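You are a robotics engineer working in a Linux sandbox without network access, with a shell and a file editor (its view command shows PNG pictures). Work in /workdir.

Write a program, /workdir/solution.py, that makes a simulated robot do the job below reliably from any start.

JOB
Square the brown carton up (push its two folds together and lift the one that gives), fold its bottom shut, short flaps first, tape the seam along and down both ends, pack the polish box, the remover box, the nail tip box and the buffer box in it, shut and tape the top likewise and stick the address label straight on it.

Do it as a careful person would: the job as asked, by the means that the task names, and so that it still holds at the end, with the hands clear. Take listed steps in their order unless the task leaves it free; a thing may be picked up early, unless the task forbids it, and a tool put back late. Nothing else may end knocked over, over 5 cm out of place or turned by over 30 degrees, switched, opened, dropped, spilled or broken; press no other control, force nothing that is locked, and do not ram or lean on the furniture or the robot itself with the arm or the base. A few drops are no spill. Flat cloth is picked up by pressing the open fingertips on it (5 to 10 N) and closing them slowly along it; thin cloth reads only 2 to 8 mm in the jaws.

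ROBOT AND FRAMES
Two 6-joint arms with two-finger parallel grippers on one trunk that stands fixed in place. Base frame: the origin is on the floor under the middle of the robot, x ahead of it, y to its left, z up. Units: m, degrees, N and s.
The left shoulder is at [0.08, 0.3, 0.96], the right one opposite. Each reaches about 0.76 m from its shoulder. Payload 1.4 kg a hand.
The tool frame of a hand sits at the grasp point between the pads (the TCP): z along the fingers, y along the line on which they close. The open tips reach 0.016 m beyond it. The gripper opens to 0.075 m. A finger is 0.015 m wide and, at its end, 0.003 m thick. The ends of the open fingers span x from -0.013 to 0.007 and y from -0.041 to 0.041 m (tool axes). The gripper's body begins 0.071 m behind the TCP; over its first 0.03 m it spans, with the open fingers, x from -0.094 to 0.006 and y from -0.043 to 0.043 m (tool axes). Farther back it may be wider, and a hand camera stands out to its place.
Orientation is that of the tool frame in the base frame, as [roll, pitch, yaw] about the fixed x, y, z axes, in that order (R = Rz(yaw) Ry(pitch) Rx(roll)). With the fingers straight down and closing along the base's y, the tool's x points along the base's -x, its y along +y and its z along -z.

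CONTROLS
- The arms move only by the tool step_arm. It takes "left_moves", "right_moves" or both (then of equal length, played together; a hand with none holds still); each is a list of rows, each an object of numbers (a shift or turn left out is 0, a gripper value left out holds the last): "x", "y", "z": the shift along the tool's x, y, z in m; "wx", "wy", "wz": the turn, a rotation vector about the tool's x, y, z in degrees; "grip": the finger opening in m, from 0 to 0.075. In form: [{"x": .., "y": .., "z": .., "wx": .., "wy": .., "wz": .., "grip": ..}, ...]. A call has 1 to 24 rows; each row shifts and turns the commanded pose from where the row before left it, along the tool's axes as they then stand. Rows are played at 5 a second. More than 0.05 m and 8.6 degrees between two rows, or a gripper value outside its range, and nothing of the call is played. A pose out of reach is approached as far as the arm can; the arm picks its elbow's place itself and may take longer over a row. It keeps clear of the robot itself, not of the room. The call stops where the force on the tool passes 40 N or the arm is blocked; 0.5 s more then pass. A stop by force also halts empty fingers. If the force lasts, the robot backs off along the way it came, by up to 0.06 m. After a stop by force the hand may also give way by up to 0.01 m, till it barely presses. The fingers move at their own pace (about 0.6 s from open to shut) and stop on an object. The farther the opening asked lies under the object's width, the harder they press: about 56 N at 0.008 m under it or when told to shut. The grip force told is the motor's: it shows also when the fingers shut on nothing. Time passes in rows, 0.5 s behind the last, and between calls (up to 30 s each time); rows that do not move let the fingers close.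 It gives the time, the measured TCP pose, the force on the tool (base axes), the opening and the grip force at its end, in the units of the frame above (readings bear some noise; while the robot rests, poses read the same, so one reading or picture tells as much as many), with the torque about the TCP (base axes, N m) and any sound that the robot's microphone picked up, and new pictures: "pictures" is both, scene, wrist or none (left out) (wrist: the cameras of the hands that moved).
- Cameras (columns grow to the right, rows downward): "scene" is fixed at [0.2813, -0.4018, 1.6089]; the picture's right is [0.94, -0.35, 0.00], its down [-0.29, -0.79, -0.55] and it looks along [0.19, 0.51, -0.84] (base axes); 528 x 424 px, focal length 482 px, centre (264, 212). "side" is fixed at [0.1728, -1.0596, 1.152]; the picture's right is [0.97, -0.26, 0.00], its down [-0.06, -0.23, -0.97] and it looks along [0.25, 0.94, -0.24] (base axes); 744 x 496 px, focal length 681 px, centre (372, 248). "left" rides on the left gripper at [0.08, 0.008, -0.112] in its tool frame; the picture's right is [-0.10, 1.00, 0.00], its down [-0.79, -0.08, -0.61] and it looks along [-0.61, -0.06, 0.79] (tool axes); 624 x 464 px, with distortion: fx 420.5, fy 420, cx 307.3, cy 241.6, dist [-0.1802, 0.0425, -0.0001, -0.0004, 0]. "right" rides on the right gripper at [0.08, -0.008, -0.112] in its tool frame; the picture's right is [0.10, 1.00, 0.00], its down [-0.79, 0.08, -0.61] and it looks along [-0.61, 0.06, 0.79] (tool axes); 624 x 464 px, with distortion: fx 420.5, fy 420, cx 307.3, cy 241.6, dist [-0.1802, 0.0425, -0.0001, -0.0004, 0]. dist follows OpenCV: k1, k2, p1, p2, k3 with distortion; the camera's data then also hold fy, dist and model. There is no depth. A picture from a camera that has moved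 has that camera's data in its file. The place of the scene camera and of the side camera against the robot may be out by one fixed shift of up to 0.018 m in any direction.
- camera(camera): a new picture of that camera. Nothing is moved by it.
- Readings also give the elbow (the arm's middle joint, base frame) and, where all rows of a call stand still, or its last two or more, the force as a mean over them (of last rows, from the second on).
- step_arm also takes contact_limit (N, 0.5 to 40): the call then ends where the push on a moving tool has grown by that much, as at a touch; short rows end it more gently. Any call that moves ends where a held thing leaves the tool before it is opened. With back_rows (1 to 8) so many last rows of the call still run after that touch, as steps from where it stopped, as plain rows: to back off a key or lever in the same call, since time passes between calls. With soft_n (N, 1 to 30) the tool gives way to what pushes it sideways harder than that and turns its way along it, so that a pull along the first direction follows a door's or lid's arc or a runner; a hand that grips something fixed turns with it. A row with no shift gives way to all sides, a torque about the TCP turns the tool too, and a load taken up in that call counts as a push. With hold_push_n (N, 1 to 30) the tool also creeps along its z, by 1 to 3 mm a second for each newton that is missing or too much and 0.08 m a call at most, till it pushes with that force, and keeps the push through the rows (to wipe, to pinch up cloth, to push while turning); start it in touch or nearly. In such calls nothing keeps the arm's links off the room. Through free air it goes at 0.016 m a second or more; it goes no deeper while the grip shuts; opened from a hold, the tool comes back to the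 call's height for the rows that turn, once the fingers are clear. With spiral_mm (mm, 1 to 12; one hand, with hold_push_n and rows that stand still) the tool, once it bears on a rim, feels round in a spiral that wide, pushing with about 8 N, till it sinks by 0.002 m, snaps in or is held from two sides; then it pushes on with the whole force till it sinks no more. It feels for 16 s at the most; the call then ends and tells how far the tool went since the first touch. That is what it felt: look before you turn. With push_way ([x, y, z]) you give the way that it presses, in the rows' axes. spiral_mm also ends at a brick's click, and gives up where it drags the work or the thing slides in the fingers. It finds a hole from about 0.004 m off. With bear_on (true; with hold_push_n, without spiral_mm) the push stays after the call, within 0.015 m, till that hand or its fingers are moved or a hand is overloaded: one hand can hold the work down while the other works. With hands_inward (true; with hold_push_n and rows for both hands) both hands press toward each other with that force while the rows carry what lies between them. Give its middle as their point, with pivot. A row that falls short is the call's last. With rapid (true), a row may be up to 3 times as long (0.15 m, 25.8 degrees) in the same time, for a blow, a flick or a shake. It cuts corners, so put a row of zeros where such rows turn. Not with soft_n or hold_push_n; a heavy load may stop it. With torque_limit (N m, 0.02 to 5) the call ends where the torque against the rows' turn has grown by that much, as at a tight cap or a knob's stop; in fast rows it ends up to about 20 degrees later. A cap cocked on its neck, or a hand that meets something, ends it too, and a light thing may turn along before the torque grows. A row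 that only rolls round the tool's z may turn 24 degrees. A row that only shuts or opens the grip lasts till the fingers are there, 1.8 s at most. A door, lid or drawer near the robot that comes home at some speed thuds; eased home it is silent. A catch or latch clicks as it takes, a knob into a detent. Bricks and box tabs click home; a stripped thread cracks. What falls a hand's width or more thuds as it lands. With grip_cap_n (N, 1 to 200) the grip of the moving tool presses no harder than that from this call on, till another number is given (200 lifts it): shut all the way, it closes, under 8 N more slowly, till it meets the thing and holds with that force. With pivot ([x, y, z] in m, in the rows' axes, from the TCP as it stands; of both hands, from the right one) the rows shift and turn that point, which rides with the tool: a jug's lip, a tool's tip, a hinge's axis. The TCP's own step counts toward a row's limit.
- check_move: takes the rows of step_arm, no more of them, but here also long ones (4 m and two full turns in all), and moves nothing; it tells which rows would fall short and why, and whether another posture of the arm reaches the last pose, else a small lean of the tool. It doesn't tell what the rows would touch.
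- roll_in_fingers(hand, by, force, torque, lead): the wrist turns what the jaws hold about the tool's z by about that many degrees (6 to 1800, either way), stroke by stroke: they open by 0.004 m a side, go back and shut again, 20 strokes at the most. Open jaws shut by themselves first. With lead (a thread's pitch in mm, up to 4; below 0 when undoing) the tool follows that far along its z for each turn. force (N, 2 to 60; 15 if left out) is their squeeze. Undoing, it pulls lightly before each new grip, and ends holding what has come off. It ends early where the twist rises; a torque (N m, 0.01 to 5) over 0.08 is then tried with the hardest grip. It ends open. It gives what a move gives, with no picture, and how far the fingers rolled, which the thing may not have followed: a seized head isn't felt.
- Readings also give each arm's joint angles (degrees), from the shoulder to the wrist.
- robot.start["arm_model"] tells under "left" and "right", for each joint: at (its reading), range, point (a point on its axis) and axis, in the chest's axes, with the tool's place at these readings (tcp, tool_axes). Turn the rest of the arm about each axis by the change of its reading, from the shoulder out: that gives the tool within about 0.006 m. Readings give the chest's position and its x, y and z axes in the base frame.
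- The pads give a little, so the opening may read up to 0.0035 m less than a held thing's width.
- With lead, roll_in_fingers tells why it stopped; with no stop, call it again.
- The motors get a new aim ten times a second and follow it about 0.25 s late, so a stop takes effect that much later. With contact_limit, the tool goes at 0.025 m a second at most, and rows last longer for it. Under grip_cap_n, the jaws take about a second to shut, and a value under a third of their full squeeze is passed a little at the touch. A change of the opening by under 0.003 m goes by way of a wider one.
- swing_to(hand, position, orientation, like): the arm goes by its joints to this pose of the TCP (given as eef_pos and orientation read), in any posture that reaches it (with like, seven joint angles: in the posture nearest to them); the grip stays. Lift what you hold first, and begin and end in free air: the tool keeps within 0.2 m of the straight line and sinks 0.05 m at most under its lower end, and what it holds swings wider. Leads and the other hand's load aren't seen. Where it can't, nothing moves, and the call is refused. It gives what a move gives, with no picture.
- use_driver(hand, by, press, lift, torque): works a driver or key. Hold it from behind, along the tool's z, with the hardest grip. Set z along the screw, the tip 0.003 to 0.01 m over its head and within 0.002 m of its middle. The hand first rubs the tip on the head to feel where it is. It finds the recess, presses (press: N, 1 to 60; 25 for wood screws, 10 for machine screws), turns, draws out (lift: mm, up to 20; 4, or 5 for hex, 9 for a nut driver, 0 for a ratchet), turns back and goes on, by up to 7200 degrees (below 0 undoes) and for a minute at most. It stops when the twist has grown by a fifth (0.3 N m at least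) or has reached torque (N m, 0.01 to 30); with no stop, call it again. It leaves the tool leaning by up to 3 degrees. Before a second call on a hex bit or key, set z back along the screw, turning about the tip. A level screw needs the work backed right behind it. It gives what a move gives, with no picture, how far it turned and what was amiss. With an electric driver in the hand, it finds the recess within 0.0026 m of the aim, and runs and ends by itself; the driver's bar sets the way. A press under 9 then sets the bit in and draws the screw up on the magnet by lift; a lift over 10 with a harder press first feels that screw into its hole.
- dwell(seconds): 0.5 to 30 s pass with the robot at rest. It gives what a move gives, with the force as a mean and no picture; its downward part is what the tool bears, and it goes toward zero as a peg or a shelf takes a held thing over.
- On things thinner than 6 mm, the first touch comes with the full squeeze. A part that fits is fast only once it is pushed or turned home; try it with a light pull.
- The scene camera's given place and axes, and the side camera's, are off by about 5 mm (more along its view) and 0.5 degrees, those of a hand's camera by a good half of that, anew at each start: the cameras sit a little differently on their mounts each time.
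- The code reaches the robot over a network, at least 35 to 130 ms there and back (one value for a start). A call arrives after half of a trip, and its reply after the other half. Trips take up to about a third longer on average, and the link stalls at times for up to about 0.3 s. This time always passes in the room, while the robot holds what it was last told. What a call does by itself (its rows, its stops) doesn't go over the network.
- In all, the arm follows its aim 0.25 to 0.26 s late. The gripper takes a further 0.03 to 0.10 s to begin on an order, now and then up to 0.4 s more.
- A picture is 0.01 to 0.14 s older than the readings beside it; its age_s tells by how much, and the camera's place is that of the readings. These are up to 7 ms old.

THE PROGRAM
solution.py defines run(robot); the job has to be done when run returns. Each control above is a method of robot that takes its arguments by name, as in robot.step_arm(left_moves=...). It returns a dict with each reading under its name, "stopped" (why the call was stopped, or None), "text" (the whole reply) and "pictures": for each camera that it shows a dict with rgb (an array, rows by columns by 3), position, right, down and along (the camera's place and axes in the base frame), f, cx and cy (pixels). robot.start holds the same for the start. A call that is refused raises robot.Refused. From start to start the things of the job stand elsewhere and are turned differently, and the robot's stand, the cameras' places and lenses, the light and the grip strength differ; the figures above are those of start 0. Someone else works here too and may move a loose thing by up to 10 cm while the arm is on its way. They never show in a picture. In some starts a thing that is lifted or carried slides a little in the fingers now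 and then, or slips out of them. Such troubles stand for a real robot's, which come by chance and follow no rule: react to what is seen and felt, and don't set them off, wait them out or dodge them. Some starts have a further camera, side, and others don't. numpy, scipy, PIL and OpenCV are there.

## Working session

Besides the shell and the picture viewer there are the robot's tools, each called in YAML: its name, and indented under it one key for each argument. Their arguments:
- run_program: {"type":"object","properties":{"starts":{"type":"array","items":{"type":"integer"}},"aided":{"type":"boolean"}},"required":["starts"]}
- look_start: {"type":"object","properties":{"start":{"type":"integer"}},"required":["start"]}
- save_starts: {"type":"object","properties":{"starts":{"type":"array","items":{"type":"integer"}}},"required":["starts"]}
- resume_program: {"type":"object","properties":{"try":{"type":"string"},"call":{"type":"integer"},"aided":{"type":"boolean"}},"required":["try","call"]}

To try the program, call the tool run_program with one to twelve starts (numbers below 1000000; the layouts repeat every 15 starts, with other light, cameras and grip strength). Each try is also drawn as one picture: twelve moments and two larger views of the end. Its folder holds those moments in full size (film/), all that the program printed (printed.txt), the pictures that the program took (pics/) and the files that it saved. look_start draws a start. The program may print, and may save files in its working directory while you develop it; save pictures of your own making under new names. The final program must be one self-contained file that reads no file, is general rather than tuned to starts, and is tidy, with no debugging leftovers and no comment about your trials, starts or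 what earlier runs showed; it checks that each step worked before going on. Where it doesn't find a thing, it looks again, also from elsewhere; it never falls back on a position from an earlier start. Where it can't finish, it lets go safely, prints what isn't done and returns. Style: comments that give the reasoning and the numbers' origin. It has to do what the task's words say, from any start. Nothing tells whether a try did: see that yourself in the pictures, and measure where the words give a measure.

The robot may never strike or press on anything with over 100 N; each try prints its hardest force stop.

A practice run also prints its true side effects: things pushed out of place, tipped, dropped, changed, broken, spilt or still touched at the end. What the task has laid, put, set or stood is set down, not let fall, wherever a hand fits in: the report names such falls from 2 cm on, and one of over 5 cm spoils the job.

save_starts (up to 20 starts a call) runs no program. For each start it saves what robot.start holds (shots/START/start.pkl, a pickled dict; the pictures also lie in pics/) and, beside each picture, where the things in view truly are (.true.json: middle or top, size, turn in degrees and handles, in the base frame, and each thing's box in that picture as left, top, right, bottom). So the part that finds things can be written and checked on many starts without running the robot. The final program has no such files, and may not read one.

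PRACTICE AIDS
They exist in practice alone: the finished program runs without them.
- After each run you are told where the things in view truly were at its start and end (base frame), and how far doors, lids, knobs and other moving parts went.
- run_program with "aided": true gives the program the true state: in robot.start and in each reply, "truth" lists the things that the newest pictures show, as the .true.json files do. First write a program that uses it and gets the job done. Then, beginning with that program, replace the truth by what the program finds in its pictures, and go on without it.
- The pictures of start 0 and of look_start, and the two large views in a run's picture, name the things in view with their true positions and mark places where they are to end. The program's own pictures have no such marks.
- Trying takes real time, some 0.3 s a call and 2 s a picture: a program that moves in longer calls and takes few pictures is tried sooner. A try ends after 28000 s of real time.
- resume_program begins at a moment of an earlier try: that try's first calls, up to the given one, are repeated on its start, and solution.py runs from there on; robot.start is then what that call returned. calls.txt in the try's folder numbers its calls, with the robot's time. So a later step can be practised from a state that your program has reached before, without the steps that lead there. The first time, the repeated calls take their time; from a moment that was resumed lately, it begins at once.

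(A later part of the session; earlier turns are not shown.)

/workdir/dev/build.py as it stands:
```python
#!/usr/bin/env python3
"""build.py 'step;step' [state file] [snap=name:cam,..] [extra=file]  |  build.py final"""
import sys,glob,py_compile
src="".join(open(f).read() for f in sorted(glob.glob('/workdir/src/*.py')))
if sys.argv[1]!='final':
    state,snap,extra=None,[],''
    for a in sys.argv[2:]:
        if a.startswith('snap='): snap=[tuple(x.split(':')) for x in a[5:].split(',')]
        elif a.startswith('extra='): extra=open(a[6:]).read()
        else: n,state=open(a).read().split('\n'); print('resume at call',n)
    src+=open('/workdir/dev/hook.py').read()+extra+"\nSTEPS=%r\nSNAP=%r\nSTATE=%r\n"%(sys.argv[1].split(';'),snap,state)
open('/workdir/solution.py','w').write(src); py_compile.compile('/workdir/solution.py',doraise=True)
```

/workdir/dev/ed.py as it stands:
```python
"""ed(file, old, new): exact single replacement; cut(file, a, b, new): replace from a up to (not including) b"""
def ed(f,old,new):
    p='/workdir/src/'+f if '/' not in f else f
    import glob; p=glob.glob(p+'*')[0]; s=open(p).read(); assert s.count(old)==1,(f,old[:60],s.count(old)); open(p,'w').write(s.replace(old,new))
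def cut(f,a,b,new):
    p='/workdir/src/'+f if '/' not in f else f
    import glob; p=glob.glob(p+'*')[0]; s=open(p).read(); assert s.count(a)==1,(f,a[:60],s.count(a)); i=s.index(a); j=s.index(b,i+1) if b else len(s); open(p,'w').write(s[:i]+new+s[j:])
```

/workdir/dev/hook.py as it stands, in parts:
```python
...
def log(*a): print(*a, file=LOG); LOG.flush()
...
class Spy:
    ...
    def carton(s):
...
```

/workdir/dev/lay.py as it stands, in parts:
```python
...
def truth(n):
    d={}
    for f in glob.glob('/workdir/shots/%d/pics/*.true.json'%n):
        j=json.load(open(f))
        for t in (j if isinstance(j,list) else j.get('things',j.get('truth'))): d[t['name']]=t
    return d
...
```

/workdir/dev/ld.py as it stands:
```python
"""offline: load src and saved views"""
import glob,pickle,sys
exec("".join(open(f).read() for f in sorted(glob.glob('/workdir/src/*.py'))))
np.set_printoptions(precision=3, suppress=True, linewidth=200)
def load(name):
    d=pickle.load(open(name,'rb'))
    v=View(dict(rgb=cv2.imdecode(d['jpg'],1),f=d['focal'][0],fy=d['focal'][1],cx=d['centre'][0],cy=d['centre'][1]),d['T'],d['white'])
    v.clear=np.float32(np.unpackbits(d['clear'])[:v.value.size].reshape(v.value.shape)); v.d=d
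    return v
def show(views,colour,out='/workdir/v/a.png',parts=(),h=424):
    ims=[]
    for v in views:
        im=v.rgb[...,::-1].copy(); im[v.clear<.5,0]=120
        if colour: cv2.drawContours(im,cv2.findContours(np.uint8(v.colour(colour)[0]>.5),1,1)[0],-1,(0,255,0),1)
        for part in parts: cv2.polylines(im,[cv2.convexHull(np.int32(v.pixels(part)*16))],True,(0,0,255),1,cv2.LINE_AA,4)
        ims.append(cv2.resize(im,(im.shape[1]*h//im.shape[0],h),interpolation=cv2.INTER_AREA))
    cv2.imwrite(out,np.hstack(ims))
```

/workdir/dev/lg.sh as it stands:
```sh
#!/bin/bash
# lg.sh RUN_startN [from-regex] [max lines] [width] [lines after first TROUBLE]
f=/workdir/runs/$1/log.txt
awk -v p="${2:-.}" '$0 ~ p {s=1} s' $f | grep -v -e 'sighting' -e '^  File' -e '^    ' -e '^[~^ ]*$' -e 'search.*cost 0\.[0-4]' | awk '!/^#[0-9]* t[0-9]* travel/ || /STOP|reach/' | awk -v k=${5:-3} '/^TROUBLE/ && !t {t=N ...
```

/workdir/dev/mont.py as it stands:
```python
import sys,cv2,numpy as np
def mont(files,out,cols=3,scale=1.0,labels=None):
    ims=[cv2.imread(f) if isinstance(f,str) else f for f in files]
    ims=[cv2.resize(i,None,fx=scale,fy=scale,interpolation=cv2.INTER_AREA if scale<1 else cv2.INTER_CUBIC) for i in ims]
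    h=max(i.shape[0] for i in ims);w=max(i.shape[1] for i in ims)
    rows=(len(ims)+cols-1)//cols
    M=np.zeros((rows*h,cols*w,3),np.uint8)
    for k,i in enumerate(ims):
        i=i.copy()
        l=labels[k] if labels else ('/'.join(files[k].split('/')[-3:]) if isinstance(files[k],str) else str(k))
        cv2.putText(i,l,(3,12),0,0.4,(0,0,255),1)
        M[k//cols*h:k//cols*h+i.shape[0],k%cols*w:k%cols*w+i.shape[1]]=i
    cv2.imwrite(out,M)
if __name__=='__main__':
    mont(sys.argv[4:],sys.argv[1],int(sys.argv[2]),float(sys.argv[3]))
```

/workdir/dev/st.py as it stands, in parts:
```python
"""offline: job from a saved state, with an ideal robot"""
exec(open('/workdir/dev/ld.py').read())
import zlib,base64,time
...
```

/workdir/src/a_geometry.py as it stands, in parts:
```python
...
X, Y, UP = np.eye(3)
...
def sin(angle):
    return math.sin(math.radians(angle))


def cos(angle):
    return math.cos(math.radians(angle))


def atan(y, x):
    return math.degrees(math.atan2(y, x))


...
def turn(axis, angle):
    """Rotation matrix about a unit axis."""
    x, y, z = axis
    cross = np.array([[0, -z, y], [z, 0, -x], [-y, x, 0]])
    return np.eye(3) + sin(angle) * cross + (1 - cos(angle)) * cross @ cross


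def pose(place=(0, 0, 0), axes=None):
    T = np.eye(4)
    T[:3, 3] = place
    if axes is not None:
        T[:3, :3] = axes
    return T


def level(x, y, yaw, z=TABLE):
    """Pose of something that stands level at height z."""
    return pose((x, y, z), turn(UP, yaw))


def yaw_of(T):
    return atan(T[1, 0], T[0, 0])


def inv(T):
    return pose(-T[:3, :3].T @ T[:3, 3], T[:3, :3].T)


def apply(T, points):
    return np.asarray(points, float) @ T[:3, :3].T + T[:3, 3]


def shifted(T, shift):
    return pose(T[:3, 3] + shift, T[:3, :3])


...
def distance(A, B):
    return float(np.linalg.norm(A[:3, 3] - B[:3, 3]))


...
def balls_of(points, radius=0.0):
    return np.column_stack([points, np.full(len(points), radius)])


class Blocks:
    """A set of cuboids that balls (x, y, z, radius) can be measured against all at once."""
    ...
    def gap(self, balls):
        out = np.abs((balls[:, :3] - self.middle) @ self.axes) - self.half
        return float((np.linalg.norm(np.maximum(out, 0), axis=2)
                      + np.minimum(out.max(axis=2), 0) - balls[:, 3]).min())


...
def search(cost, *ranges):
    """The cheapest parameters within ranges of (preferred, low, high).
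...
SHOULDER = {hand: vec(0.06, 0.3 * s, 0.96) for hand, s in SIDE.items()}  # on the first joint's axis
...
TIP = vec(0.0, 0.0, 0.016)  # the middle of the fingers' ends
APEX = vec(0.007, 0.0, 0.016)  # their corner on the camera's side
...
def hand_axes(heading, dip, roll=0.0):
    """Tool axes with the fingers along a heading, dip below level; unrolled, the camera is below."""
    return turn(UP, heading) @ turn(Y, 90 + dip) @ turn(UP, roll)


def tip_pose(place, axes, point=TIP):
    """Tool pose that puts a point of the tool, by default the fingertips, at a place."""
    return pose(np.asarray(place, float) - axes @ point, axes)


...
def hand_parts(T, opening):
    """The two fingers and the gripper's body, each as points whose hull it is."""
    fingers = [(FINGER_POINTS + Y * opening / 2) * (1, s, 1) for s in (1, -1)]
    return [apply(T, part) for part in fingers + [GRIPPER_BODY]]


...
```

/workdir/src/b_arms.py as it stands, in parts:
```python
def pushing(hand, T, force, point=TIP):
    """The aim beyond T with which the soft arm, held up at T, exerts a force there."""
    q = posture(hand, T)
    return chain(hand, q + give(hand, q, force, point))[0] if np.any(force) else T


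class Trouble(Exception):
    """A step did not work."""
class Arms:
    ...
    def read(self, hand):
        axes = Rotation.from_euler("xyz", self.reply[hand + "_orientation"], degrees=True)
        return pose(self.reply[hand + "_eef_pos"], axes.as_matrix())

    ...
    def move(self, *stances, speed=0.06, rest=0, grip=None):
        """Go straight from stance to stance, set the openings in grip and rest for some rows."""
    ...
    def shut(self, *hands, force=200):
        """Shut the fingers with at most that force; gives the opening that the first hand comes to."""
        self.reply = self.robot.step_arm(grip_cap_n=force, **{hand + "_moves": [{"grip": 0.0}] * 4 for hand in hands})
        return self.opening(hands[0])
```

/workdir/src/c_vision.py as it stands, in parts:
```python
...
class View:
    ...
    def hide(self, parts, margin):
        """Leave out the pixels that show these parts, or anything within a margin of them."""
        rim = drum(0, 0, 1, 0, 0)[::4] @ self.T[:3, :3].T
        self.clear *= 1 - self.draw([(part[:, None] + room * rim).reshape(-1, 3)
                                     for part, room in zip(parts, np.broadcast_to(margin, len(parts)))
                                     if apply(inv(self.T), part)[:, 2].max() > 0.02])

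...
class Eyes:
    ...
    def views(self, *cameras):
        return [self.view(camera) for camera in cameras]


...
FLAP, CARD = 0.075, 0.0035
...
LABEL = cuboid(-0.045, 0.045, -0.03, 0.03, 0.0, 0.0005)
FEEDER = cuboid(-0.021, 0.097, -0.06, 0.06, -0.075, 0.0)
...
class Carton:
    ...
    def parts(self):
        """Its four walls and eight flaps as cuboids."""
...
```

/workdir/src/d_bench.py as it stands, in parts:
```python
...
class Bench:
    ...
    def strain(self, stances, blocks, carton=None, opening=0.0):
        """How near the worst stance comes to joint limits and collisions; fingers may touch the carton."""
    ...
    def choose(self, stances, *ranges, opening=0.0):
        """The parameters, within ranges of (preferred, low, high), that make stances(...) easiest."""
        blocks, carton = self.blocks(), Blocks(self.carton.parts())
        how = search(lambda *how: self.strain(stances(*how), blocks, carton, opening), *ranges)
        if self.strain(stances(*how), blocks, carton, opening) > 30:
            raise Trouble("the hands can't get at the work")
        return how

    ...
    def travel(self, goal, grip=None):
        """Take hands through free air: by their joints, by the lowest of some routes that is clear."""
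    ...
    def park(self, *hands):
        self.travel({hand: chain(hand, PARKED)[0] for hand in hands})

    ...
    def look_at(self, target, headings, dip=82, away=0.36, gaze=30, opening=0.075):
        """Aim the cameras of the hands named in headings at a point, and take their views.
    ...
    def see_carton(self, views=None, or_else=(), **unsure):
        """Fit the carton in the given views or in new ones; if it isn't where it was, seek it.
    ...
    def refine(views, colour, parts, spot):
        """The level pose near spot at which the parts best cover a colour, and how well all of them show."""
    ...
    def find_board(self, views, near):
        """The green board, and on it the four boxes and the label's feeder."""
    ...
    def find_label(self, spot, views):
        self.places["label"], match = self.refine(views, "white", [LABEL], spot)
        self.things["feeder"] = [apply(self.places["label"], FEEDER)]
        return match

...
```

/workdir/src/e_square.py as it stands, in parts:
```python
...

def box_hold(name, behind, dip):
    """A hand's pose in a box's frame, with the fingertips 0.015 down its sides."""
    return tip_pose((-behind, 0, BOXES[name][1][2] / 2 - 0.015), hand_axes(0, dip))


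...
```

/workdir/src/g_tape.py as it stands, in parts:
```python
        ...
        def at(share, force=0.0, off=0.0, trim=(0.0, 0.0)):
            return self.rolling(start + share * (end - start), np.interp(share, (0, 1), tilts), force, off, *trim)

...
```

resume_program:
  try: "060_start0"
  call: 256
  aided: true

```text
start 0: the program ran to its end; ended at 1069 s after 272 calls; force stops 0; side effects: none; picture: runs/061_start0/film.png
truly, at the start (base frame, m): brown carton middle [0.474, 0.01, 0.742], turned -90.0 degrees; polish box middle [0.404, 0.431, 0.763], turned -95.0 degrees; brown carton inside top [0.432, 0.01, 0.818], turned -90.0 degrees; remover box middle [0.486, 0.424, 0.765], turned -95.0 degrees; nail tip box middle [0.394, 0.309, 0.757], turned -95.0 degrees; buffer box middle [0.476, 0.302, 0.759], turned -95.0 degrees; address label middle [0.59, 0.341, 0.821], turned -95.0 degrees; brown carton front bottom flap middle [0.388, 0.01, 0.742], turned to 0.0 degrees (shut 90.0, open 0.0); brown carton left bottom flap middle [0.392, 0.04, 0.748], turned to 0.0 degrees (shut 90.0, open 0.0); brown carton back bottom flap middle [0.388, -0.14, 0.751], turned to 0.0 degrees (shut 90.0, open 0.0); brown carton right bottom flap middle [0.392, -0.17, 0.744], turned to -0.0 degrees (shut 90.0, open 0.0); brown carton left wall middle [0.474, 0.04, 0.748], turned to 2.0 degrees (shut 90.0, open 0.0); brown carton back wall middle [0.475, -0.14, 0.751], turned to 178.0 degrees (shut 90.0, open 0.0); brown carton right wall middle [0.475, -0.17, 0.744], turned to 2.0 degrees (shut 90.0, open 0.0); green work board middle [0.524, 0.366, 0.743], turned -95.0 degrees; brown carton left top flap middle [0.557, 0.04, 0.748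], turned to 0.0 degrees (shut 90.0, open 0.0)
truly, at the end (base frame, m): brown carton middle [0.499, -0.009, 0.79], turned -96.0 degrees; address label middle [0.59, 0.341, 0.821], turned -95.0 degrees; brown carton right top flap middle [0.417, -0.066, 0.834], turned to 89.8 degrees (shut 90.0, open 0.0); brown carton left top flap middle [0.429, 0.07, 0.834], turned to 89.8 degrees (shut 90.0, open 0.0); brown carton left wall middle [0.435, 0.108, 0.79], turned to 91.7 degrees (shut 90.0, open 0.0); brown carton right wall middle [0.411, -0.104, 0.79], turned to 91.7 degrees (shut 90.0, open 0.0); brown carton back top flap middle [0.385, 0.009, 0.838], turned to 90.1 degrees (shut 90.0, open 0.0); brown carton front top flap middle [0.461, -0.005, 0.838], turned to 90.1 degrees (shut 90.0, open 0.0); brown carton back wall middle [0.347, 0.013, 0.79], turned to 88.3 degrees (shut 90.0, open 0.0); brown carton back bottom flap middle [0.385, 0.009, 0.742], turned to 90.0 degrees (shut 90.0, open 0.0); red tape gun middle [0.464, -0.366, 0.775], turned -1.0 degrees; brown carton front bottom flap middle [0.461, -0.005, 0.742], turned to 90.0 degrees (shut 90.0, open 0.0); green work board middle [0.524, 0.366, 0.743], turned -95.0 degrees; brown work board middle [0.501, -0.36, 0.743], turned -90.0 degrees; label feeder middle [0.628, 0.338, 0.783], turned -95.0 degrees
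truly, parts that move: brown carton front bottom flap turns from 90 (shut) to 0 (open) degrees: 0 at the start, 0 to 90.3 on the way, 90 at the end; brown carton left bottom flap turns from 90 (shut) to 0 (open) degrees: 0 at the start, 0 to 90 on the way, 89.7 at the end; brown carton back bottom flap turns from 90 (shut) to 0 (open) degrees: 0 at the start, 0 to 90.3 on the way, 90 at the end; brown carton right bottom flap turns from 90 (shut) to 0 (open) degrees: -0 at the start, -0 to 90 on the way, 89.7 at the end; brown carton left wall turns from 90 (shut) to 0 (open) degrees: 2 at the start, 2 to 92.5 on the way, 91.7 at the end; brown carton back wall turns from 90 (shut) to 0 (open) degrees: 178 at the start, 87.5 to 178 on the way, 88.3 at the end; brown carton right wall turns from 90 (shut) to 0 (open) degrees: 2 at the start, 2 to 92.5 on the way, 91.7 at the end; brown carton left top flap turns from 90 (shut) to 0 (open) degrees: 0 at the start, -0.3 to 95 on the way, 89.8 at the end
C[0.423 0.002 0.79 ] y-6 p-90 r0 w92 bB90 fB90 bT90 fT90 lT90 rT90
```

View /workdir/runs/061_start0/film.png

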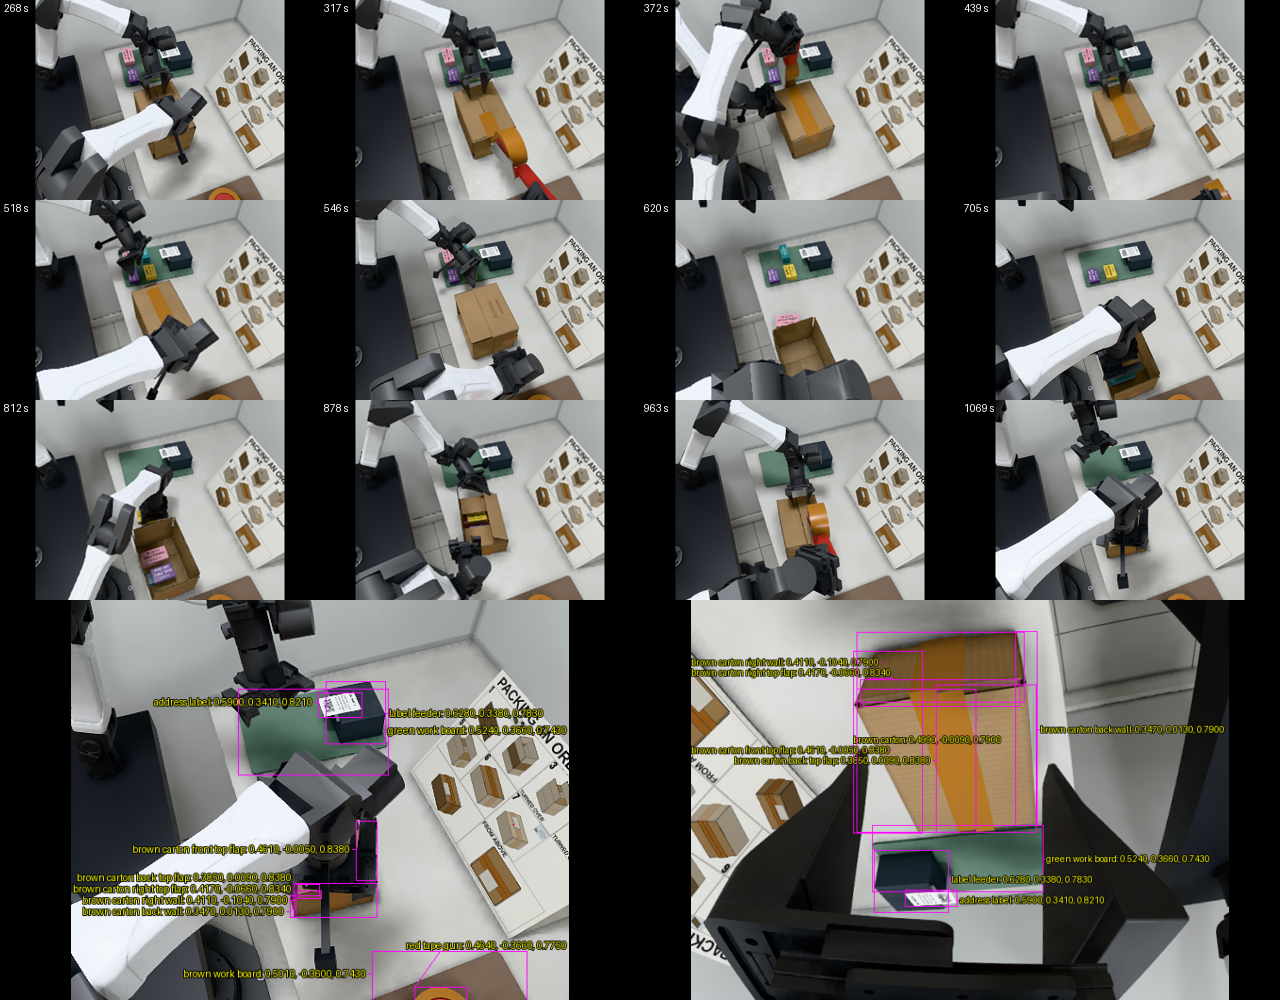

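```bash
cd /workdir && grep -e TROUBLE -e '^==' -e '!!' -e bare -e thud -e STOP -e is_inside runs/061_start0/log.txt | cut -c1-170; dev/lg.sh 061_start0 '== pack' 400 150 | grep -e set_down -e 'pick:' | sed -n '7,12p;43,48p'
```

```text
== stand_upright (call 256)
== pack (call 287)
   search plan:1713<close_in:1479 180 95 0 cost 1.86 !! 0.1s
   fit11 fit_carton:858<is_inside:1781 card m0.89 0.383 -0.149 -0.4 0.0 4.6 1.2 0.1 0.3s true C[ 0.381 -0.146  0.79 ] y0 p-90 r0 w90 bB90 lB90 bT-1 fT1 lT1 rT-1
   fit12 is_inside:1786<pack:1805 pink m0.86 0.359 -0.106 -0.6 0.0s true ([0.359, -0.103, 0.764], 179.0)
   search plan:1713<close_in:1479 180 95 0 cost 1.79 !! 0.1s
   fit15 fit_carton:858<is_inside:1781 card m0.90 0.382 -0.149 -0.1 -0.8 4.6 0.7 -0.1 0.3s true C[ 0.381 -0.146  0.79 ] y0 p-90 r-0 w90 bB90 rB90 bT-1 fT2 lT1 rT-1
   fit16 is_inside:1786<pack:1805 teal m0.99 0.354 -0.181 -1.8 0.1s true ([0.358, -0.179, 0.766], -180.0)
   search plan:1713<close_in:1479 180 95 0 cost 2.52 !! 0.1s
   fit19 fit_carton:858<is_inside:1781 card m0.88 0.383 -0.149 -0.0 -0.2 4.1 1.9 -0.4 0.3s true C[ 0.381 -0.146  0.79 ] y0 p-90 r-0 w90 bB90 rB90 bT-1 fT2 lT1 rT-1
   fit20 is_inside:1786<pack:1805 purple m0.97 0.362 -0.182 -1.6 0.1s true ([0.365, -0.181, 0.796], 180.0)
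   search plan:1713<close_in:1479 180 95 0 cost 2.51 !! 0.2s
   fit23 fit_carton:858<is_inside:1781 card m0.91 0.383 -0.150 0.1 0.2 2.2 1.5 0.1 0.3s true C[ 0.381 -0.146  0.79 ] y0 p-90 r0 w90 bB90 lB90 bT-1 fT2 lT1 rT-1
   fit24 is_inside:1786<pack:1805 yellow m0.89 0.366 -0.109 -6.5 0.1s true ([0.364, -0.11, 0.795], -180.0)
== shut_flaps (call 410)
   search choose:755<take_hold:1426 30 cost 1.58 !! 0.2s
== tape_seam (call 452)
   fit35 fit_carton:858<bare_stretches:1625 card m0.97 0.425 0.005 -6.3 0.1s true C[0.423 0.002 0.79 ] y-6 p-90 r0 w92 bB90 fB90 bT90 fT90 lT90 rT90
   fit36 fit_carton:858<bare_stretches:1625 card m0.97 0.425 -0.002 -6.2 0.1s true C[0.423 0.002 0.79 ] y-6 p-90 r0 w92 bB90 fB90 bT90 fT90 lT90 rT90
#319 pick:1719 R[.365 .058 .762] w75 
#320 pick:1720 R[.365 .058 .762] w50 
#321 pick:1726 R[.366 .056 .809] w50 
#323 set_down:1737 R[.343 -.108 .775] e[-4 2 7] F[0 0 8] w50 | C[.38 -.146 .79 ] y0 p-90 w90 B90 
#324 set_down:1739 R[.339 -.107 .777] e[-8 3 10] w64 | C[.381 -.146 .79 ] y0 p-90 w90 B90 
#325 set_down:1740 R[.364 -.109 .951] w64 | C[.381 -.146 .79 ] y0 p-90 w90 bB90 lB90 
#393 set_down:1739 L[.383 .05 .755] w64 
#394 set_down:1740 L[.381 .053 .802] w64 
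#399 pick:1719 R[.364 .052 .749] w75 
#400 pick:1720 R[.364 .053 .749] w49 
#401 pick:1726 R[.364 .052 .796] e[1 -1 -6] w49 
#403 set_down:1737 R[.346 -.114 .788] e[0 -2 -6] w49 | C[.381 -.146 .79 ] y0 p-90 w90 B90 
```

```bash
cd /workdir; cat > src/i_label.py <<'E'

    # ----- labelling

    def take_label(self):
        """Pinch the end that sticks out of the feeder, from the front or the side, and draw the label off."""
        arms = self.arms

        def plan():
            label = self.places["label"]
            blocks = Blocks(sum((parts for name, parts in self.things.items() if name != "feeder"), self.carton.parts()))
            feeder = Blocks(self.things["feeder"])

            def way(*how):
                T = label @ label_hold(*how)
                return [{"left": label @ pose(-0.035 * X) @ label_hold(*how)}, {"left": T},
                        {"left": label @ pose((-0.045, 0, 0.03)) @ label_hold(*how)}]

            def cost(*how):
                return self.strain(way(*how), blocks, feeder, 0.03) + (how[0] / 150) ** 2

            how = min((search(cost, headings, (5, -3, 25), (roll,) * 3) for roll in (90, -90)
                       for headings in ((0, *sorted((-roll / 3, roll))), (-roll,) * 3)), key=lambda how: cost(*how))
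            return way(*how)[0], *how

        def find(near, reach, views):
            self.find_label(self.places["label"], views + self.eyes.views("scene"))

        self.park("right")
        self.find_label(self.places["label"], self.look_at(self.places["label"][:3, 3], {"left": 0}, 100, 0.28))
        stance, *how = plan()
        self.travel(stance, {"left": 0.03})
        T = self.places["label"] @ label_hold(*how)
        arms.move({"left": T}, speed=0.04, rest=1)
        arms.shut("left")
        for k in (1, 2, 3):
            arms.move({"left": self.places["label"] @ pose((-0.015 * k, 0, 0.01 * k)) @ label_hold(*how)}, speed=0.03, rest=1)
        arms.move({"left": shifted(arms.at("left"), 0.05 * UP)}, rest=2)
        self.how = how
E
python3 - <<'E'
exec(open('dev/ed.py').read())
ed('e_','''def box_hold(''','''def label_hold(heading, dip, roll):
    """The hand's pose in the label's frame, with one finger above its free end and one below."""
    return tip_pose((-0.029 - 0.007 * abs(sin(heading)), -0.012 * sin(heading), 0), hand_axes(heading, dip, roll))


def box_hold(''')
exec(open('dev/ld.py').read())
for roll in (90,-90):
  print(roll,[ (b,round(1000*Blocks([FEEDER]).gap(balls_of(np.vstack(hand_parts(label_hold(b,0,roll),.03)))))) for b in range(-90,91,30)])
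E
cat > dev/e17.py <<'E'
_sa = Spy.step_arm
def _sa2(s, **k):
    r = _sa(s, **k); t = s.truth.get("address label", {})
    log("     label", t.get("centre"), t.get("yaw"), t.get("size"), "" if t.get("n", 0) >= s.moved else "stale")
    return r
Spy.step_arm = _sa2
E
dev/build.py 'take_label' runs/061_start0/state_tape_seam.txt snap=take_label:left extra=dev/e17.py
```

```text
90 [(-90, 8), (-60, 8), (-30, 8), (0, 8), (30, 8), (60, 0), (90, -14)]
-90 [(-90, -14), (-60, 0), (-30, 8), (0, 8), (30, 8), (60, 8), (90, 8)]
resume at call 528
```

```bash
cd /workdir && python3 - <<'E'
exec(open('dev/ed.py').read())
cut('i_','            how = min((search(cost, headings','            return way(*how)[0]','''            # The fingers' sloping edges must not point into the feeder.
            how = min((search(cost, (0, *sorted((roll / 2, -roll))), (5, -3, 25), (roll,) * 3) for roll in (90, -90)),
                      key=lambda how: cost(*how))
''')
E
dev/build.py 'take_label' runs/061_start0/state_tape_seam.txt snap=take_label:left extra=dev/e17.py
```

```text
resume at call 528
```

resume_program:
  try: "061_start0"
  call: 528
  aided: true

```text
start 0: the program ran to its end; ended at 1095 s after 19 calls; force stops 0; side effects: order label is still touched; picture: runs/062_start0/film.png
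truly, at the start (base frame, m): brown carton middle [0.474, 0.01, 0.742], turned -90.0 degrees; polish box middle [0.404, 0.431, 0.763], turned -95.0 degrees; brown carton inside top [0.432, 0.01, 0.818], turned -90.0 degrees; remover box middle [0.486, 0.424, 0.765], turned -95.0 degrees; nail tip box middle [0.394, 0.309, 0.757], turned -95.0 degrees; buffer box middle [0.476, 0.302, 0.759], turned -95.0 degrees; address label middle [0.59, 0.341, 0.821], turned -95.0 degrees; brown carton front bottom flap middle [0.388, 0.01, 0.742], turned to 0.0 degrees (shut 90.0, open 0.0); brown carton left bottom flap middle [0.392, 0.04, 0.748], turned to 0.0 degrees (shut 90.0, open 0.0); brown carton back bottom flap middle [0.388, -0.14, 0.751], turned to 0.0 degrees (shut 90.0, open 0.0); brown carton right bottom flap middle [0.392, -0.17, 0.744], turned to -0.0 degrees (shut 90.0, open 0.0); brown carton left wall middle [0.474, 0.04, 0.748], turned to 2.0 degrees (shut 90.0, open 0.0); brown carton back wall middle [0.475, -0.14, 0.751], turned to 178.0 degrees (shut 90.0, open 0.0); brown carton right wall middle [0.475, -0.17, 0.744], turned to 2.0 degrees (shut 90.0, open 0.0); green work board middle [0.524, 0.366, 0.743], turned -95.0 degrees; brown carton left top flap middle [0.557, 0.04, 0.748], turned to 0.0 degrees (shut 90.0, open 0.0)
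truly, at the end (base frame, m): brown carton middle [0.499, -0.009, 0.79], turned -96.0 degrees; polish box middle [0.407, 0.048, 0.764], turned 171.0 degrees; nail tip box middle [0.414, -0.031, 0.796], turned 172.0 degrees; address label middle [0.546, 0.343, 0.887], turned -95.0 degrees; green work board middle [0.524, 0.366, 0.743], turned -95.0 degrees; label feeder middle [0.628, 0.338, 0.783], turned -95.0 degrees; brown carton left wall middle [0.435, 0.108, 0.79], turned to 91.7 degrees (shut 90.0, open 0.0); brown carton left top flap middle [0.429, 0.07, 0.834], turned to 89.8 degrees (shut 90.0, open 0.0); brown carton front top flap middle [0.461, -0.005, 0.838], turned to 90.1 degrees (shut 90.0, open 0.0); red tape gun middle [0.464, -0.366, 0.775], turned -1.0 degrees; brown carton back top flap middle [0.385, 0.009, 0.838], turned to 90.1 degrees (shut 90.0, open 0.0); brown carton back wall middle [0.347, 0.013, 0.79], turned to 88.3 degrees (shut 90.0, open 0.0); brown carton front bottom flap middle [0.461, -0.005, 0.742], turned to 90.0 degrees (shut 90.0, open 0.0); brown carton back bottom flap middle [0.385, 0.009, 0.742], turned to 90.0 degrees (shut 90.0, open 0.0); brown work board middle [0.501, -0.36, 0.743], turned -90.0 degrees; brown carton right top flap middle [0.417, -0.066, 0.834], turned to 89.8 degrees (shut 90.0, open 0.0)
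truly, parts that move: brown carton front bottom flap turns from 90 (shut) to 0 (open) degrees: 0 at the start, 0 to 90.2 on the way, 90 at the end; brown carton left bottom flap turns from 90 (shut) to 0 (open) degrees: 0 at the start, 0 to 89.9 on the way, 89.7 at the end; brown carton back bottom flap turns from 90 (shut) to 0 (open) degrees: 0 at the start, 0 to 90 on the way, 90 at the end; brown carton right bottom flap turns from 90 (shut) to 0 (open) degrees: -0 at the start, -0 to 89.9 on the way, 89.7 at the end; brown carton left wall turns from 90 (shut) to 0 (open) degrees: 2 at the start, 2 to 92.5 on the way, 91.7 at the end; brown carton back wall turns from 90 (shut) to 0 (open) degrees: 178 at the start, 87.5 to 178 on the way, 88.3 at the end; brown carton right wall turns from 90 (shut) to 0 (open) degrees: 2 at the start, 2 to 92.5 on the way, 91.7 at the end; brown carton left top flap turns from 90 (shut) to 0 (open) degrees: 0 at the start, -0.3 to 95 on the way, 89.8 at the end
C[0.423 0.002 0.79 ] y-7 p-90 r0 w92 bB90 fB90 lB90 bT90 fT90
```

```bash
cd /workdir && grep -A1 -e 'take_label:[0-9]* L' -e 'fit1' runs/062_start0/log.txt | cut -c1-150 | tail -18; ls runs/062_start0/pics/*left.png | wc -l; python3 dev/mont.py v/a.png 4 0.5 runs/062_start0/pics/*left.png
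```

```text
   search plan:1836<take_label:1845 -26.8 12.9 90 cost 0.04 0.2s
--
#532 t1081 travel:800<take_label:1846 L[.572 .351 1.016] e[0 1 -2] F[-1 -1 -1] w75 | C[.423 .002 .79 ] y-6 p-90 r0 w92 lB90 bT90 fT90 rT90 
     label [0.59, 0.341, 0.821] -95.0 [0.06, 0.09, 0.0] 
#534 t1085 travel:801<take_label:1846 L[.527 .352 .818] e[-1 3 -3] F[0 0 1] w30 | C[.423 .002 .79 ] y-7 p-90 r0 w92 bB90 fB90 lB90 bT90 fT90 
     label [0.59, 0.341, 0.821] -95.0 [0.06, 0.09, 0.0] 
#536 t1087 take_label:1848 L[.561 .347 .821] e[-1 1 0] F[0 1 1] w30 
     label [0.59, 0.341, 0.821] -95.0 [0.06, 0.09, 0.0] 
#538 t1088 take_label:1849 L[.561 .347 .824] e[-1 0 3] F[-1 1 1] w0 
     label [0.59, 0.341, 0.824] -95.0 [0.06, 0.09, 0.0] 
#540 t1090 take_label:1851 L[.547 .348 .829] e[0 0 -2] F[1 0 -1] w0 
     label [0.577, 0.339, 0.826] -95.0 [0.06, 0.09, 0.0] 
#542 t1092 take_label:1851 L[.531 .348 .84 ] e[-1 -1 -1] F[1 1 -2] w0 
     label [0.559, 0.34, 0.832] -95.0 [0.06, 0.09, 0.0] 
#544 t1093 take_label:1851 L[.518 .351 .85 ] e[0 1 -1] F[-1 -1 -2] w0 
     label [0.545, 0.343, 0.839] -95.0 [0.06, 0.09, 0.0] 
#546 t1095 take_label:1852 L[.518 .352 .898] e[0 1 -2] F[2 0 -1] w0 
     label [0.546, 0.343, 0.887] -95.0 [0.06, 0.09, 0.0] 
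9
```

View /workdir/v/a.png

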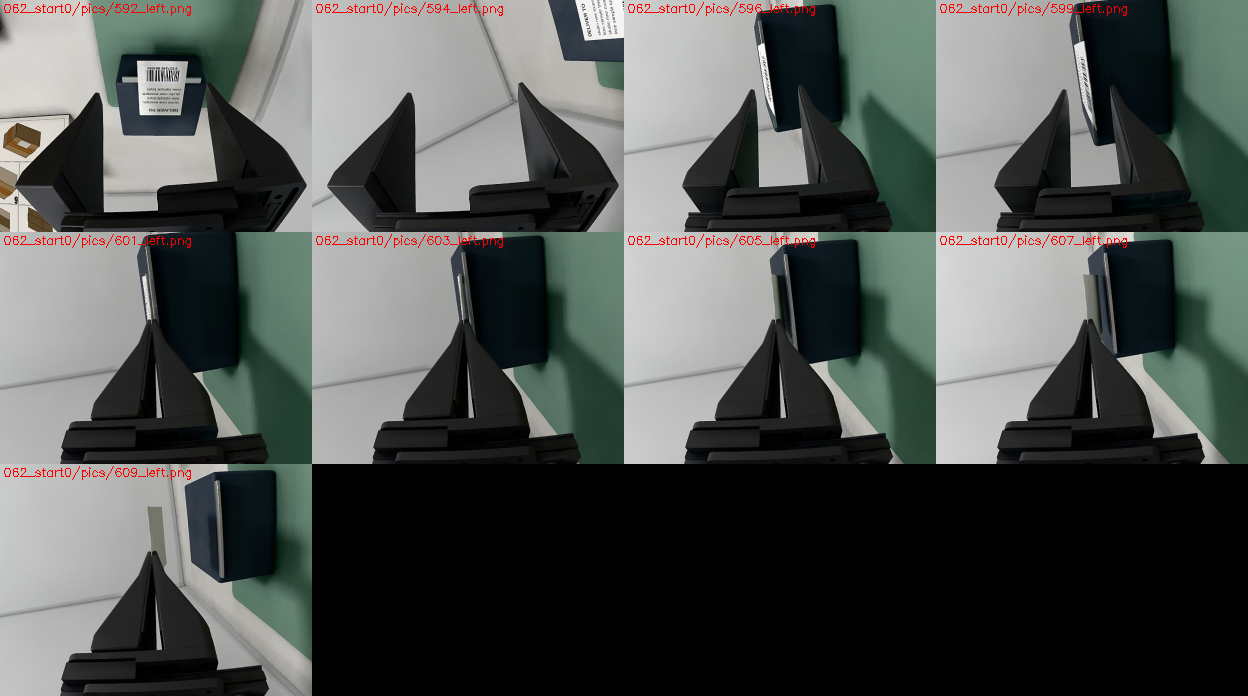

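```bash
cd /workdir && cat > src/i_label.py <<'E'

    # ----- labelling

    def offering(self, heading, roll, yaw, x, dip, off=0.0):
        """The label's place on the carton, lengthwise, and the left hand with the label's far edge down on it.

        The place is so near an edge that the thick part of the lower finger stays beside the carton.
        """
        place = self.carton.rim @ level(x, -0.044 * sin(yaw) * cos(heading), yaw, CARD)
        tilt = turn(turn(UP, heading) @ Y, dip)
        held = pose((0, 0, off - (LABEL @ tilt.T)[:, 2].min()), tilt)
        return place, {"left": place @ held @ label_hold(heading, 0, roll)}

    def plan_offering(self, heading, roll):
        """The least cost of offering a label that is held so, and the further arguments of offering for it."""
        blocks, carton, plans = self.blocks(), Blocks(self.carton.parts()), []
        for yaw in (-90, 90):
            how = yaw, math.copysign(0.034, -0.2 - cos(yaw + heading)), 7 + 4 * abs(sin(heading))
            plans.append((self.strain([self.offering(heading, roll, *how)[1]], blocks, carton, 0.01), how))
        return min(plans)

    def take_label(self):
        """Pinch the end that sticks out of the feeder, from its front or its side, and draw the label off."""
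        arms = self.arms

        def way(heading, dip, roll):
            return [{"left": self.places["label"] @ pose(shift) @ label_hold(heading, dip, roll)}
                    for shift in (-0.03 * turn(UP, heading) @ X - 0.01 * X, (0, 0, 0), (-0.04, 0, 0.03))]

        def plan():
            blocks = Blocks(sum((parts for name, parts in self.things.items() if name != "feeder"), self.carton.parts()))
            feeder, plans = Blocks(self.things["feeder"]), []
            for roll in (90, -90):  # the fingers' sloping edges must not point into the feeder
                for heading in np.linspace(roll / 2, -roll, 19):
                    later = self.plan_offering(heading, roll)[0] + (heading / 150) ** 2
                    plans += [(later + self.strain(way(heading, dip, roll), blocks, feeder, 0.03) + (dip / 30) ** 2,
                               (heading, dip, roll)) for dip in range(0, 31, 5)]
            return min(plans)[1]

        for _ in range(4):
            self.see_label()
            heading, _, roll = how = plan()
            self.travel(way(*how)[0], {"left": 0.03})
            found, match = self.refine(self.eyes.views("scene"), "white", [LABEL], self.places["label"])
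            if match < 0.4 or distance(found, self.places["label"]) < 0.02:
                break
        arms.move(way(*how)[1], speed=0.04, rest=1)
        arms.shut("left")
        arms.move(way(*how)[2], speed=0.03)
        return heading, roll

    def see_label(self):
        label = self.places["label"]
        bearing = atan(*(label[:3, 3] - SHOULDER["left"])[1::-1])
        views = [self.look_at(label[:3, 3], {"left": bearing + aside}, 90, 0.28)[0] for aside in (-30, 30)]
        if self.find_label(label, views) < 0.5:
            self.find_board(self.eyes.views("scene"), label[:3, 3])

    def label_on_carton(self, place):
        """The label's pose near its place on the carton, as seen together with the carton; None if it isn't there."""
        views = self.look_at(place[:3, 3], {"right": yaw_of(self.carton.spot) + 50}, 105, 0.3, 26)
        on_rim = inv(self.carton.rim) @ place
        found, match = self.refine(views, "white", [LABEL], place)
        views[0].hide([apply(found, LABEL)], 0.004)
        self.see_carton(views, shift=0.01)
        return inv(self.carton.rim @ on_rim) @ found if match > 0.4 else None

    def stick_label(self):
        arms = self.arms

        def dabbing(x, y, heading, dip, force=0.0, off=0.0):
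            """The right hand's fingers, a little apart so that the label can't swivel, on a point of it."""
            T = tip_pose(apply(place, (x, y, off)), self.carton.rim[:3, :3] @ hand_axes(heading, dip), APEX)
            return {"right": pushing("right", T, -force * UP, APEX)}

        self.park("right")
        heading, roll = self.take_label()
        how = heading, roll, *self.plan_offering(heading, roll)[1]
        error = pose()

        def offered(off):
            place, stance = self.offering(*how, off)
            return {"left": place @ inv(error) @ inv(place) @ stance["left"]}

        arms.load["left"] = apply(inv(label_hold(heading, 0, roll)), LABEL), 0.0, TIP
        self.travel(offered(0.04))
        for _ in range(4):
            arms.move(offered(0.008), speed=0.04, rest=2)
            off = self.label_on_carton(shifted(self.offering(*how)[0], 0.0135 * UP))
            if off is None:
                raise Trouble("the label is not in the fingers")
            log("   label off", off[:3, 3], yaw_of(off))
            error = error @ off
            if abs(yaw_of(off)) < 1 and distance(off, pose()) < 0.005:
                break
        place, point = self.offering(*how)[0], (0.024 * cos(heading) + 0.008, 0.016 * sin(heading))
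        right = self.choose(lambda *right: [offered(0) | dabbing(*point, *right)], (80, 50, 100), (50, 35, 70), opening=0.02)
        self.travel(dabbing(*point, *right, off=0.035), {"right": 0.02})
        arms.move(offered(0.0), speed=0.02, rest=2)
        arms.move(dabbing(*point, *right, off=0.002), dabbing(*point, *right, 2), speed=0.03, rest=1)
        arms.move(grip={"left": 0.006}, rest=3)
        arms.move(dabbing(*point, *right, 5), rest=1)
        arms.move({"left": offered(0.0)["left"] @ pose(-0.04 * UP)}, speed=0.02)
        del arms.load["left"]
        self.park("left")
        for x, y in ((0, 0), (-0.032, -0.008), (-0.032, 0.008), (0.032, 0.008), (0.032, -0.008)):
            arms.move({"right": shifted(arms.at("right"), 0.012 * UP)}, dabbing(x, y, *right, off=0.012),
                      dabbing(x, y, *right), dabbing(x, y, *right, 10), speed=0.04, rest=2)
        arms.move({"right": shifted(arms.at("right"), 0.04 * UP)})
        off = self.label_on_carton(place)
        log("   label off", off[:3, 3], yaw_of(off))
E
dev/build.py 'stick_label' runs/061_start0/state_tape_seam.txt snap=stick_label:right extra=dev/e17.py
```

```text
resume at call 528
```

resume_program:
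  try: "061_start0"
  call: 528
  aided: true

```text
start 0: the program ran to its end; ended at 1153 s after 58 calls; force stops 0; side effects: none; picture: runs/063_start0/film.png
truly, at the start (base frame, m): brown carton middle [0.474, 0.01, 0.742], turned -90.0 degrees; polish box middle [0.404, 0.431, 0.763], turned -95.0 degrees; brown carton inside top [0.432, 0.01, 0.818], turned -90.0 degrees; remover box middle [0.486, 0.424, 0.765], turned -95.0 degrees; nail tip box middle [0.394, 0.309, 0.757], turned -95.0 degrees; buffer box middle [0.476, 0.302, 0.759], turned -95.0 degrees; address label middle [0.59, 0.341, 0.821], turned -95.0 degrees; brown carton front bottom flap middle [0.388, 0.01, 0.742], turned to 0.0 degrees (shut 90.0, open 0.0); brown carton left bottom flap middle [0.392, 0.04, 0.748], turned to 0.0 degrees (shut 90.0, open 0.0); brown carton back bottom flap middle [0.388, -0.14, 0.751], turned to 0.0 degrees (shut 90.0, open 0.0); brown carton right bottom flap middle [0.392, -0.17, 0.744], turned to -0.0 degrees (shut 90.0, open 0.0); brown carton left wall middle [0.474, 0.04, 0.748], turned to 2.0 degrees (shut 90.0, open 0.0); brown carton back wall middle [0.475, -0.14, 0.751], turned to 178.0 degrees (shut 90.0, open 0.0); brown carton right wall middle [0.475, -0.17, 0.744], turned to 2.0 degrees (shut 90.0, open 0.0); green work board middle [0.524, 0.366, 0.743], turned -95.0 degrees; brown carton left top flap middle [0.557, 0.04, 0.748], turned to 0.0 degrees (shut 90.0, open 0.0)
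truly, at the end (base frame, m): brown carton middle [0.498, -0.009, 0.79], turned -96.0 degrees; address label middle [0.392, 0.052, 0.84], turned 178.0 degrees; brown carton back top flap middle [0.384, 0.008, 0.838], turned to 90.0 degrees (shut 90.0, open 0.0); brown carton right top flap middle [0.416, -0.067, 0.834], turned to 89.7 degrees (shut 90.0, open 0.0); brown carton front top flap middle [0.46, -0.005, 0.838], turned to 90.0 degrees (shut 90.0, open 0.0); brown carton left top flap middle [0.428, 0.07, 0.834], turned to 89.7 degrees (shut 90.0, open 0.0); brown carton back wall middle [0.346, 0.012, 0.79], turned to 88.3 degrees (shut 90.0, open 0.0); brown carton right wall middle [0.411, -0.105, 0.79], turned to 91.7 degrees (shut 90.0, open 0.0); brown carton left wall middle [0.433, 0.107, 0.79], turned to 91.7 degrees (shut 90.0, open 0.0); brown carton back bottom flap middle [0.384, 0.008, 0.742], turned to 90.0 degrees (shut 90.0, open 0.0); brown carton front bottom flap middle [0.46, -0.005, 0.742], turned to 90.0 degrees (shut 90.0, open 0.0); green work board middle [0.524, 0.366, 0.743], turned -95.0 degrees; red tape gun middle [0.464, -0.366, 0.775], turned -1.0 degrees; label feeder middle [0.628, 0.338, 0.783], turned -95.0 degrees
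truly, parts that move: brown carton front bottom flap turns from 90 (shut) to 0 (open) degrees: 0 at the start, 0 to 90 on the way, 90 at the end; brown carton left bottom flap turns from 90 (shut) to 0 (open) degrees: 0 at the start, 0 to 0 on the way, 0 at the end; brown carton back bottom flap turns from 90 (shut) to 0 (open) degrees: 0 at the start, 0 to 90 on the way, 90 at the end; brown carton right bottom flap turns from 90 (shut) to 0 (open) degrees: -0 at the start, -0 to -0 on the way, -0 at the end; brown carton left wall turns from 90 (shut) to 0 (open) degrees: 2 at the start, 2 to 91.7 on the way, 91.7 at the end; brown carton back wall turns from 90 (shut) to 0 (open) degrees: 178 at the start, 88.3 to 178 on the way, 88.3 at the end; brown carton right wall turns from 90 (shut) to 0 (open) degrees: 2 at the start, 2 to 91.7 on the way, 91.7 at the end; brown carton left top flap turns from 90 (shut) to 0 (open) degrees: 0 at the start, 0 to 89.8 on the way, 89.7 at the end
C[0.422 0.001 0.79 ] y-6 p-90 r0 w92 bB90 fB90 bT90 fT90 lT90 rT90
```

```bash
cd /workdir && grep -A1 -e 'stick_label:[0-9]* [LR]' -e 'label off' runs/063_start0/log.txt | grep -v -e travel -e '^--' | sed 's/| C.*//; s/ \[0.06, 0.09, 0.0\]//' | uniq | cut -c1-150 | tail -36; f=(runs/063_start0/pics/*right.png); python3 dev/mont.py v/a.png 3 0.6 ${f[@]: -14:1} ${f[@]: -10:1} ${f[@]: -1}
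```

```text
     label [0.394, 0.05, 0.883] 175.0 
#545 t1100 stick_label:1902 L[.399 .078 .86 ] e[0 0 -2] F[0 -1 0] w0 
     label [0.393, 0.05, 0.851] 175.0 
   label off [ 0.002 -0.     0.   ] -3.033505135304313
#549 t1105 stick_label:1902 L[.396 .075 .86 ] e[-1 0 -1] F[0 1 -1] w0 
     label [0.392, 0.047, 0.851] 177.0 
   label off [ 0.005 -0.001  0.   ] -0.7269564403990157
#553 t1108 stick_label:1902 L[.4 .08 .86] e[-1 -1 -1] F[-1 0 0] w0 
     label [0.395, 0.05, 0.851] 178.0 
   label off [0.002 0.001 0.   ] -0.49051935325068713
   search choose:755<stick_label:1911 73.7 47.8 cost 0.87 0.1s
     label [0.395, 0.05, 0.851] 178.0 
     label [0.395, 0.05, 0.852] 178.0 
#561 t1116 stick_label:1913 L[.397 .082 .853] e[-1 0 0] F[0 0 -2] w0 
     label [0.393, 0.052, 0.848] 178.0 
#563 t1118 stick_label:1914 R[.401 .014 .848] e[6 1 4] F[0 0 4] w20 
     label [0.393, 0.053, 0.848] 178.0 
#565 t1119 stick_label:1915 L[.397 .082 .853] e[-1 0 0] F[1 0 0] w6 
     label [0.393, 0.052, 0.846] 178.0 
#567 t1120 stick_label:1916 R[.4 .014 .846] e[10 6 8] F[-1 -1 7] w20 
     label [0.393, 0.052, 0.846] 178.0 
#569 t1123 stick_label:1917 L[.395 .122 .857] e[-1 0 -2] F[-1 0 -1] w6 
     label [0.393, 0.053, 0.841] 178.0 
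#572 t1131 stick_label:1921 R[.401 .044 .845] e[18 14 16] F[0 -4 14] w20 
     label [0.393, 0.053, 0.84] 178.0 
#574 t1135 stick_label:1921 R[.399 .077 .846] e[18 15 18] F[0 -1 13] w20 
     label [0.393, 0.053, 0.84] 178.0 
#576 t1139 stick_label:1921 R[.415 .075 .846] e[18 15 19] F[0 0 11] w20 
     label [0.393, 0.053, 0.84] 178.0 
#578 t1144 stick_label:1921 R[.405 .011 .845] e[17 12 16] F[-1 -1 11] w20 
     label [0.393, 0.053, 0.84] 178.0 
#580 t1148 stick_label:1921 R[.39 .013 .845] e[18 13 15] F[1 -1 11] w20 
     label [0.393, 0.053, 0.84] 178.0 
#582 t1149 stick_label:1923 R[.395 .012 .885] e[5 0 0] F[1 1 0] w20 
     label [0.392, 0.052, 0.84] 178.0 
   label off [-0.004 -0.001  0.   ] 4.900527876337642
```

View /workdir/v/a.png

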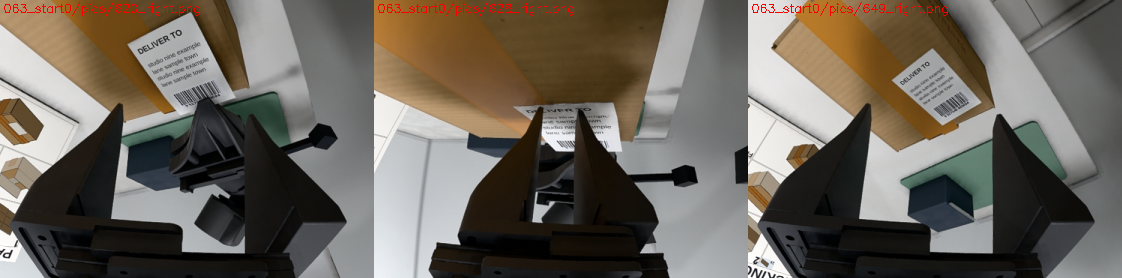

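```bash
cd /workdir && dev/build.py 'job.tip_over((-0.05,0.015));job.eyes.views("left","right","side")' runs/063_start0/state_stick_label.txt extra=dev/e17.py
```

```text
resume at call 586
```

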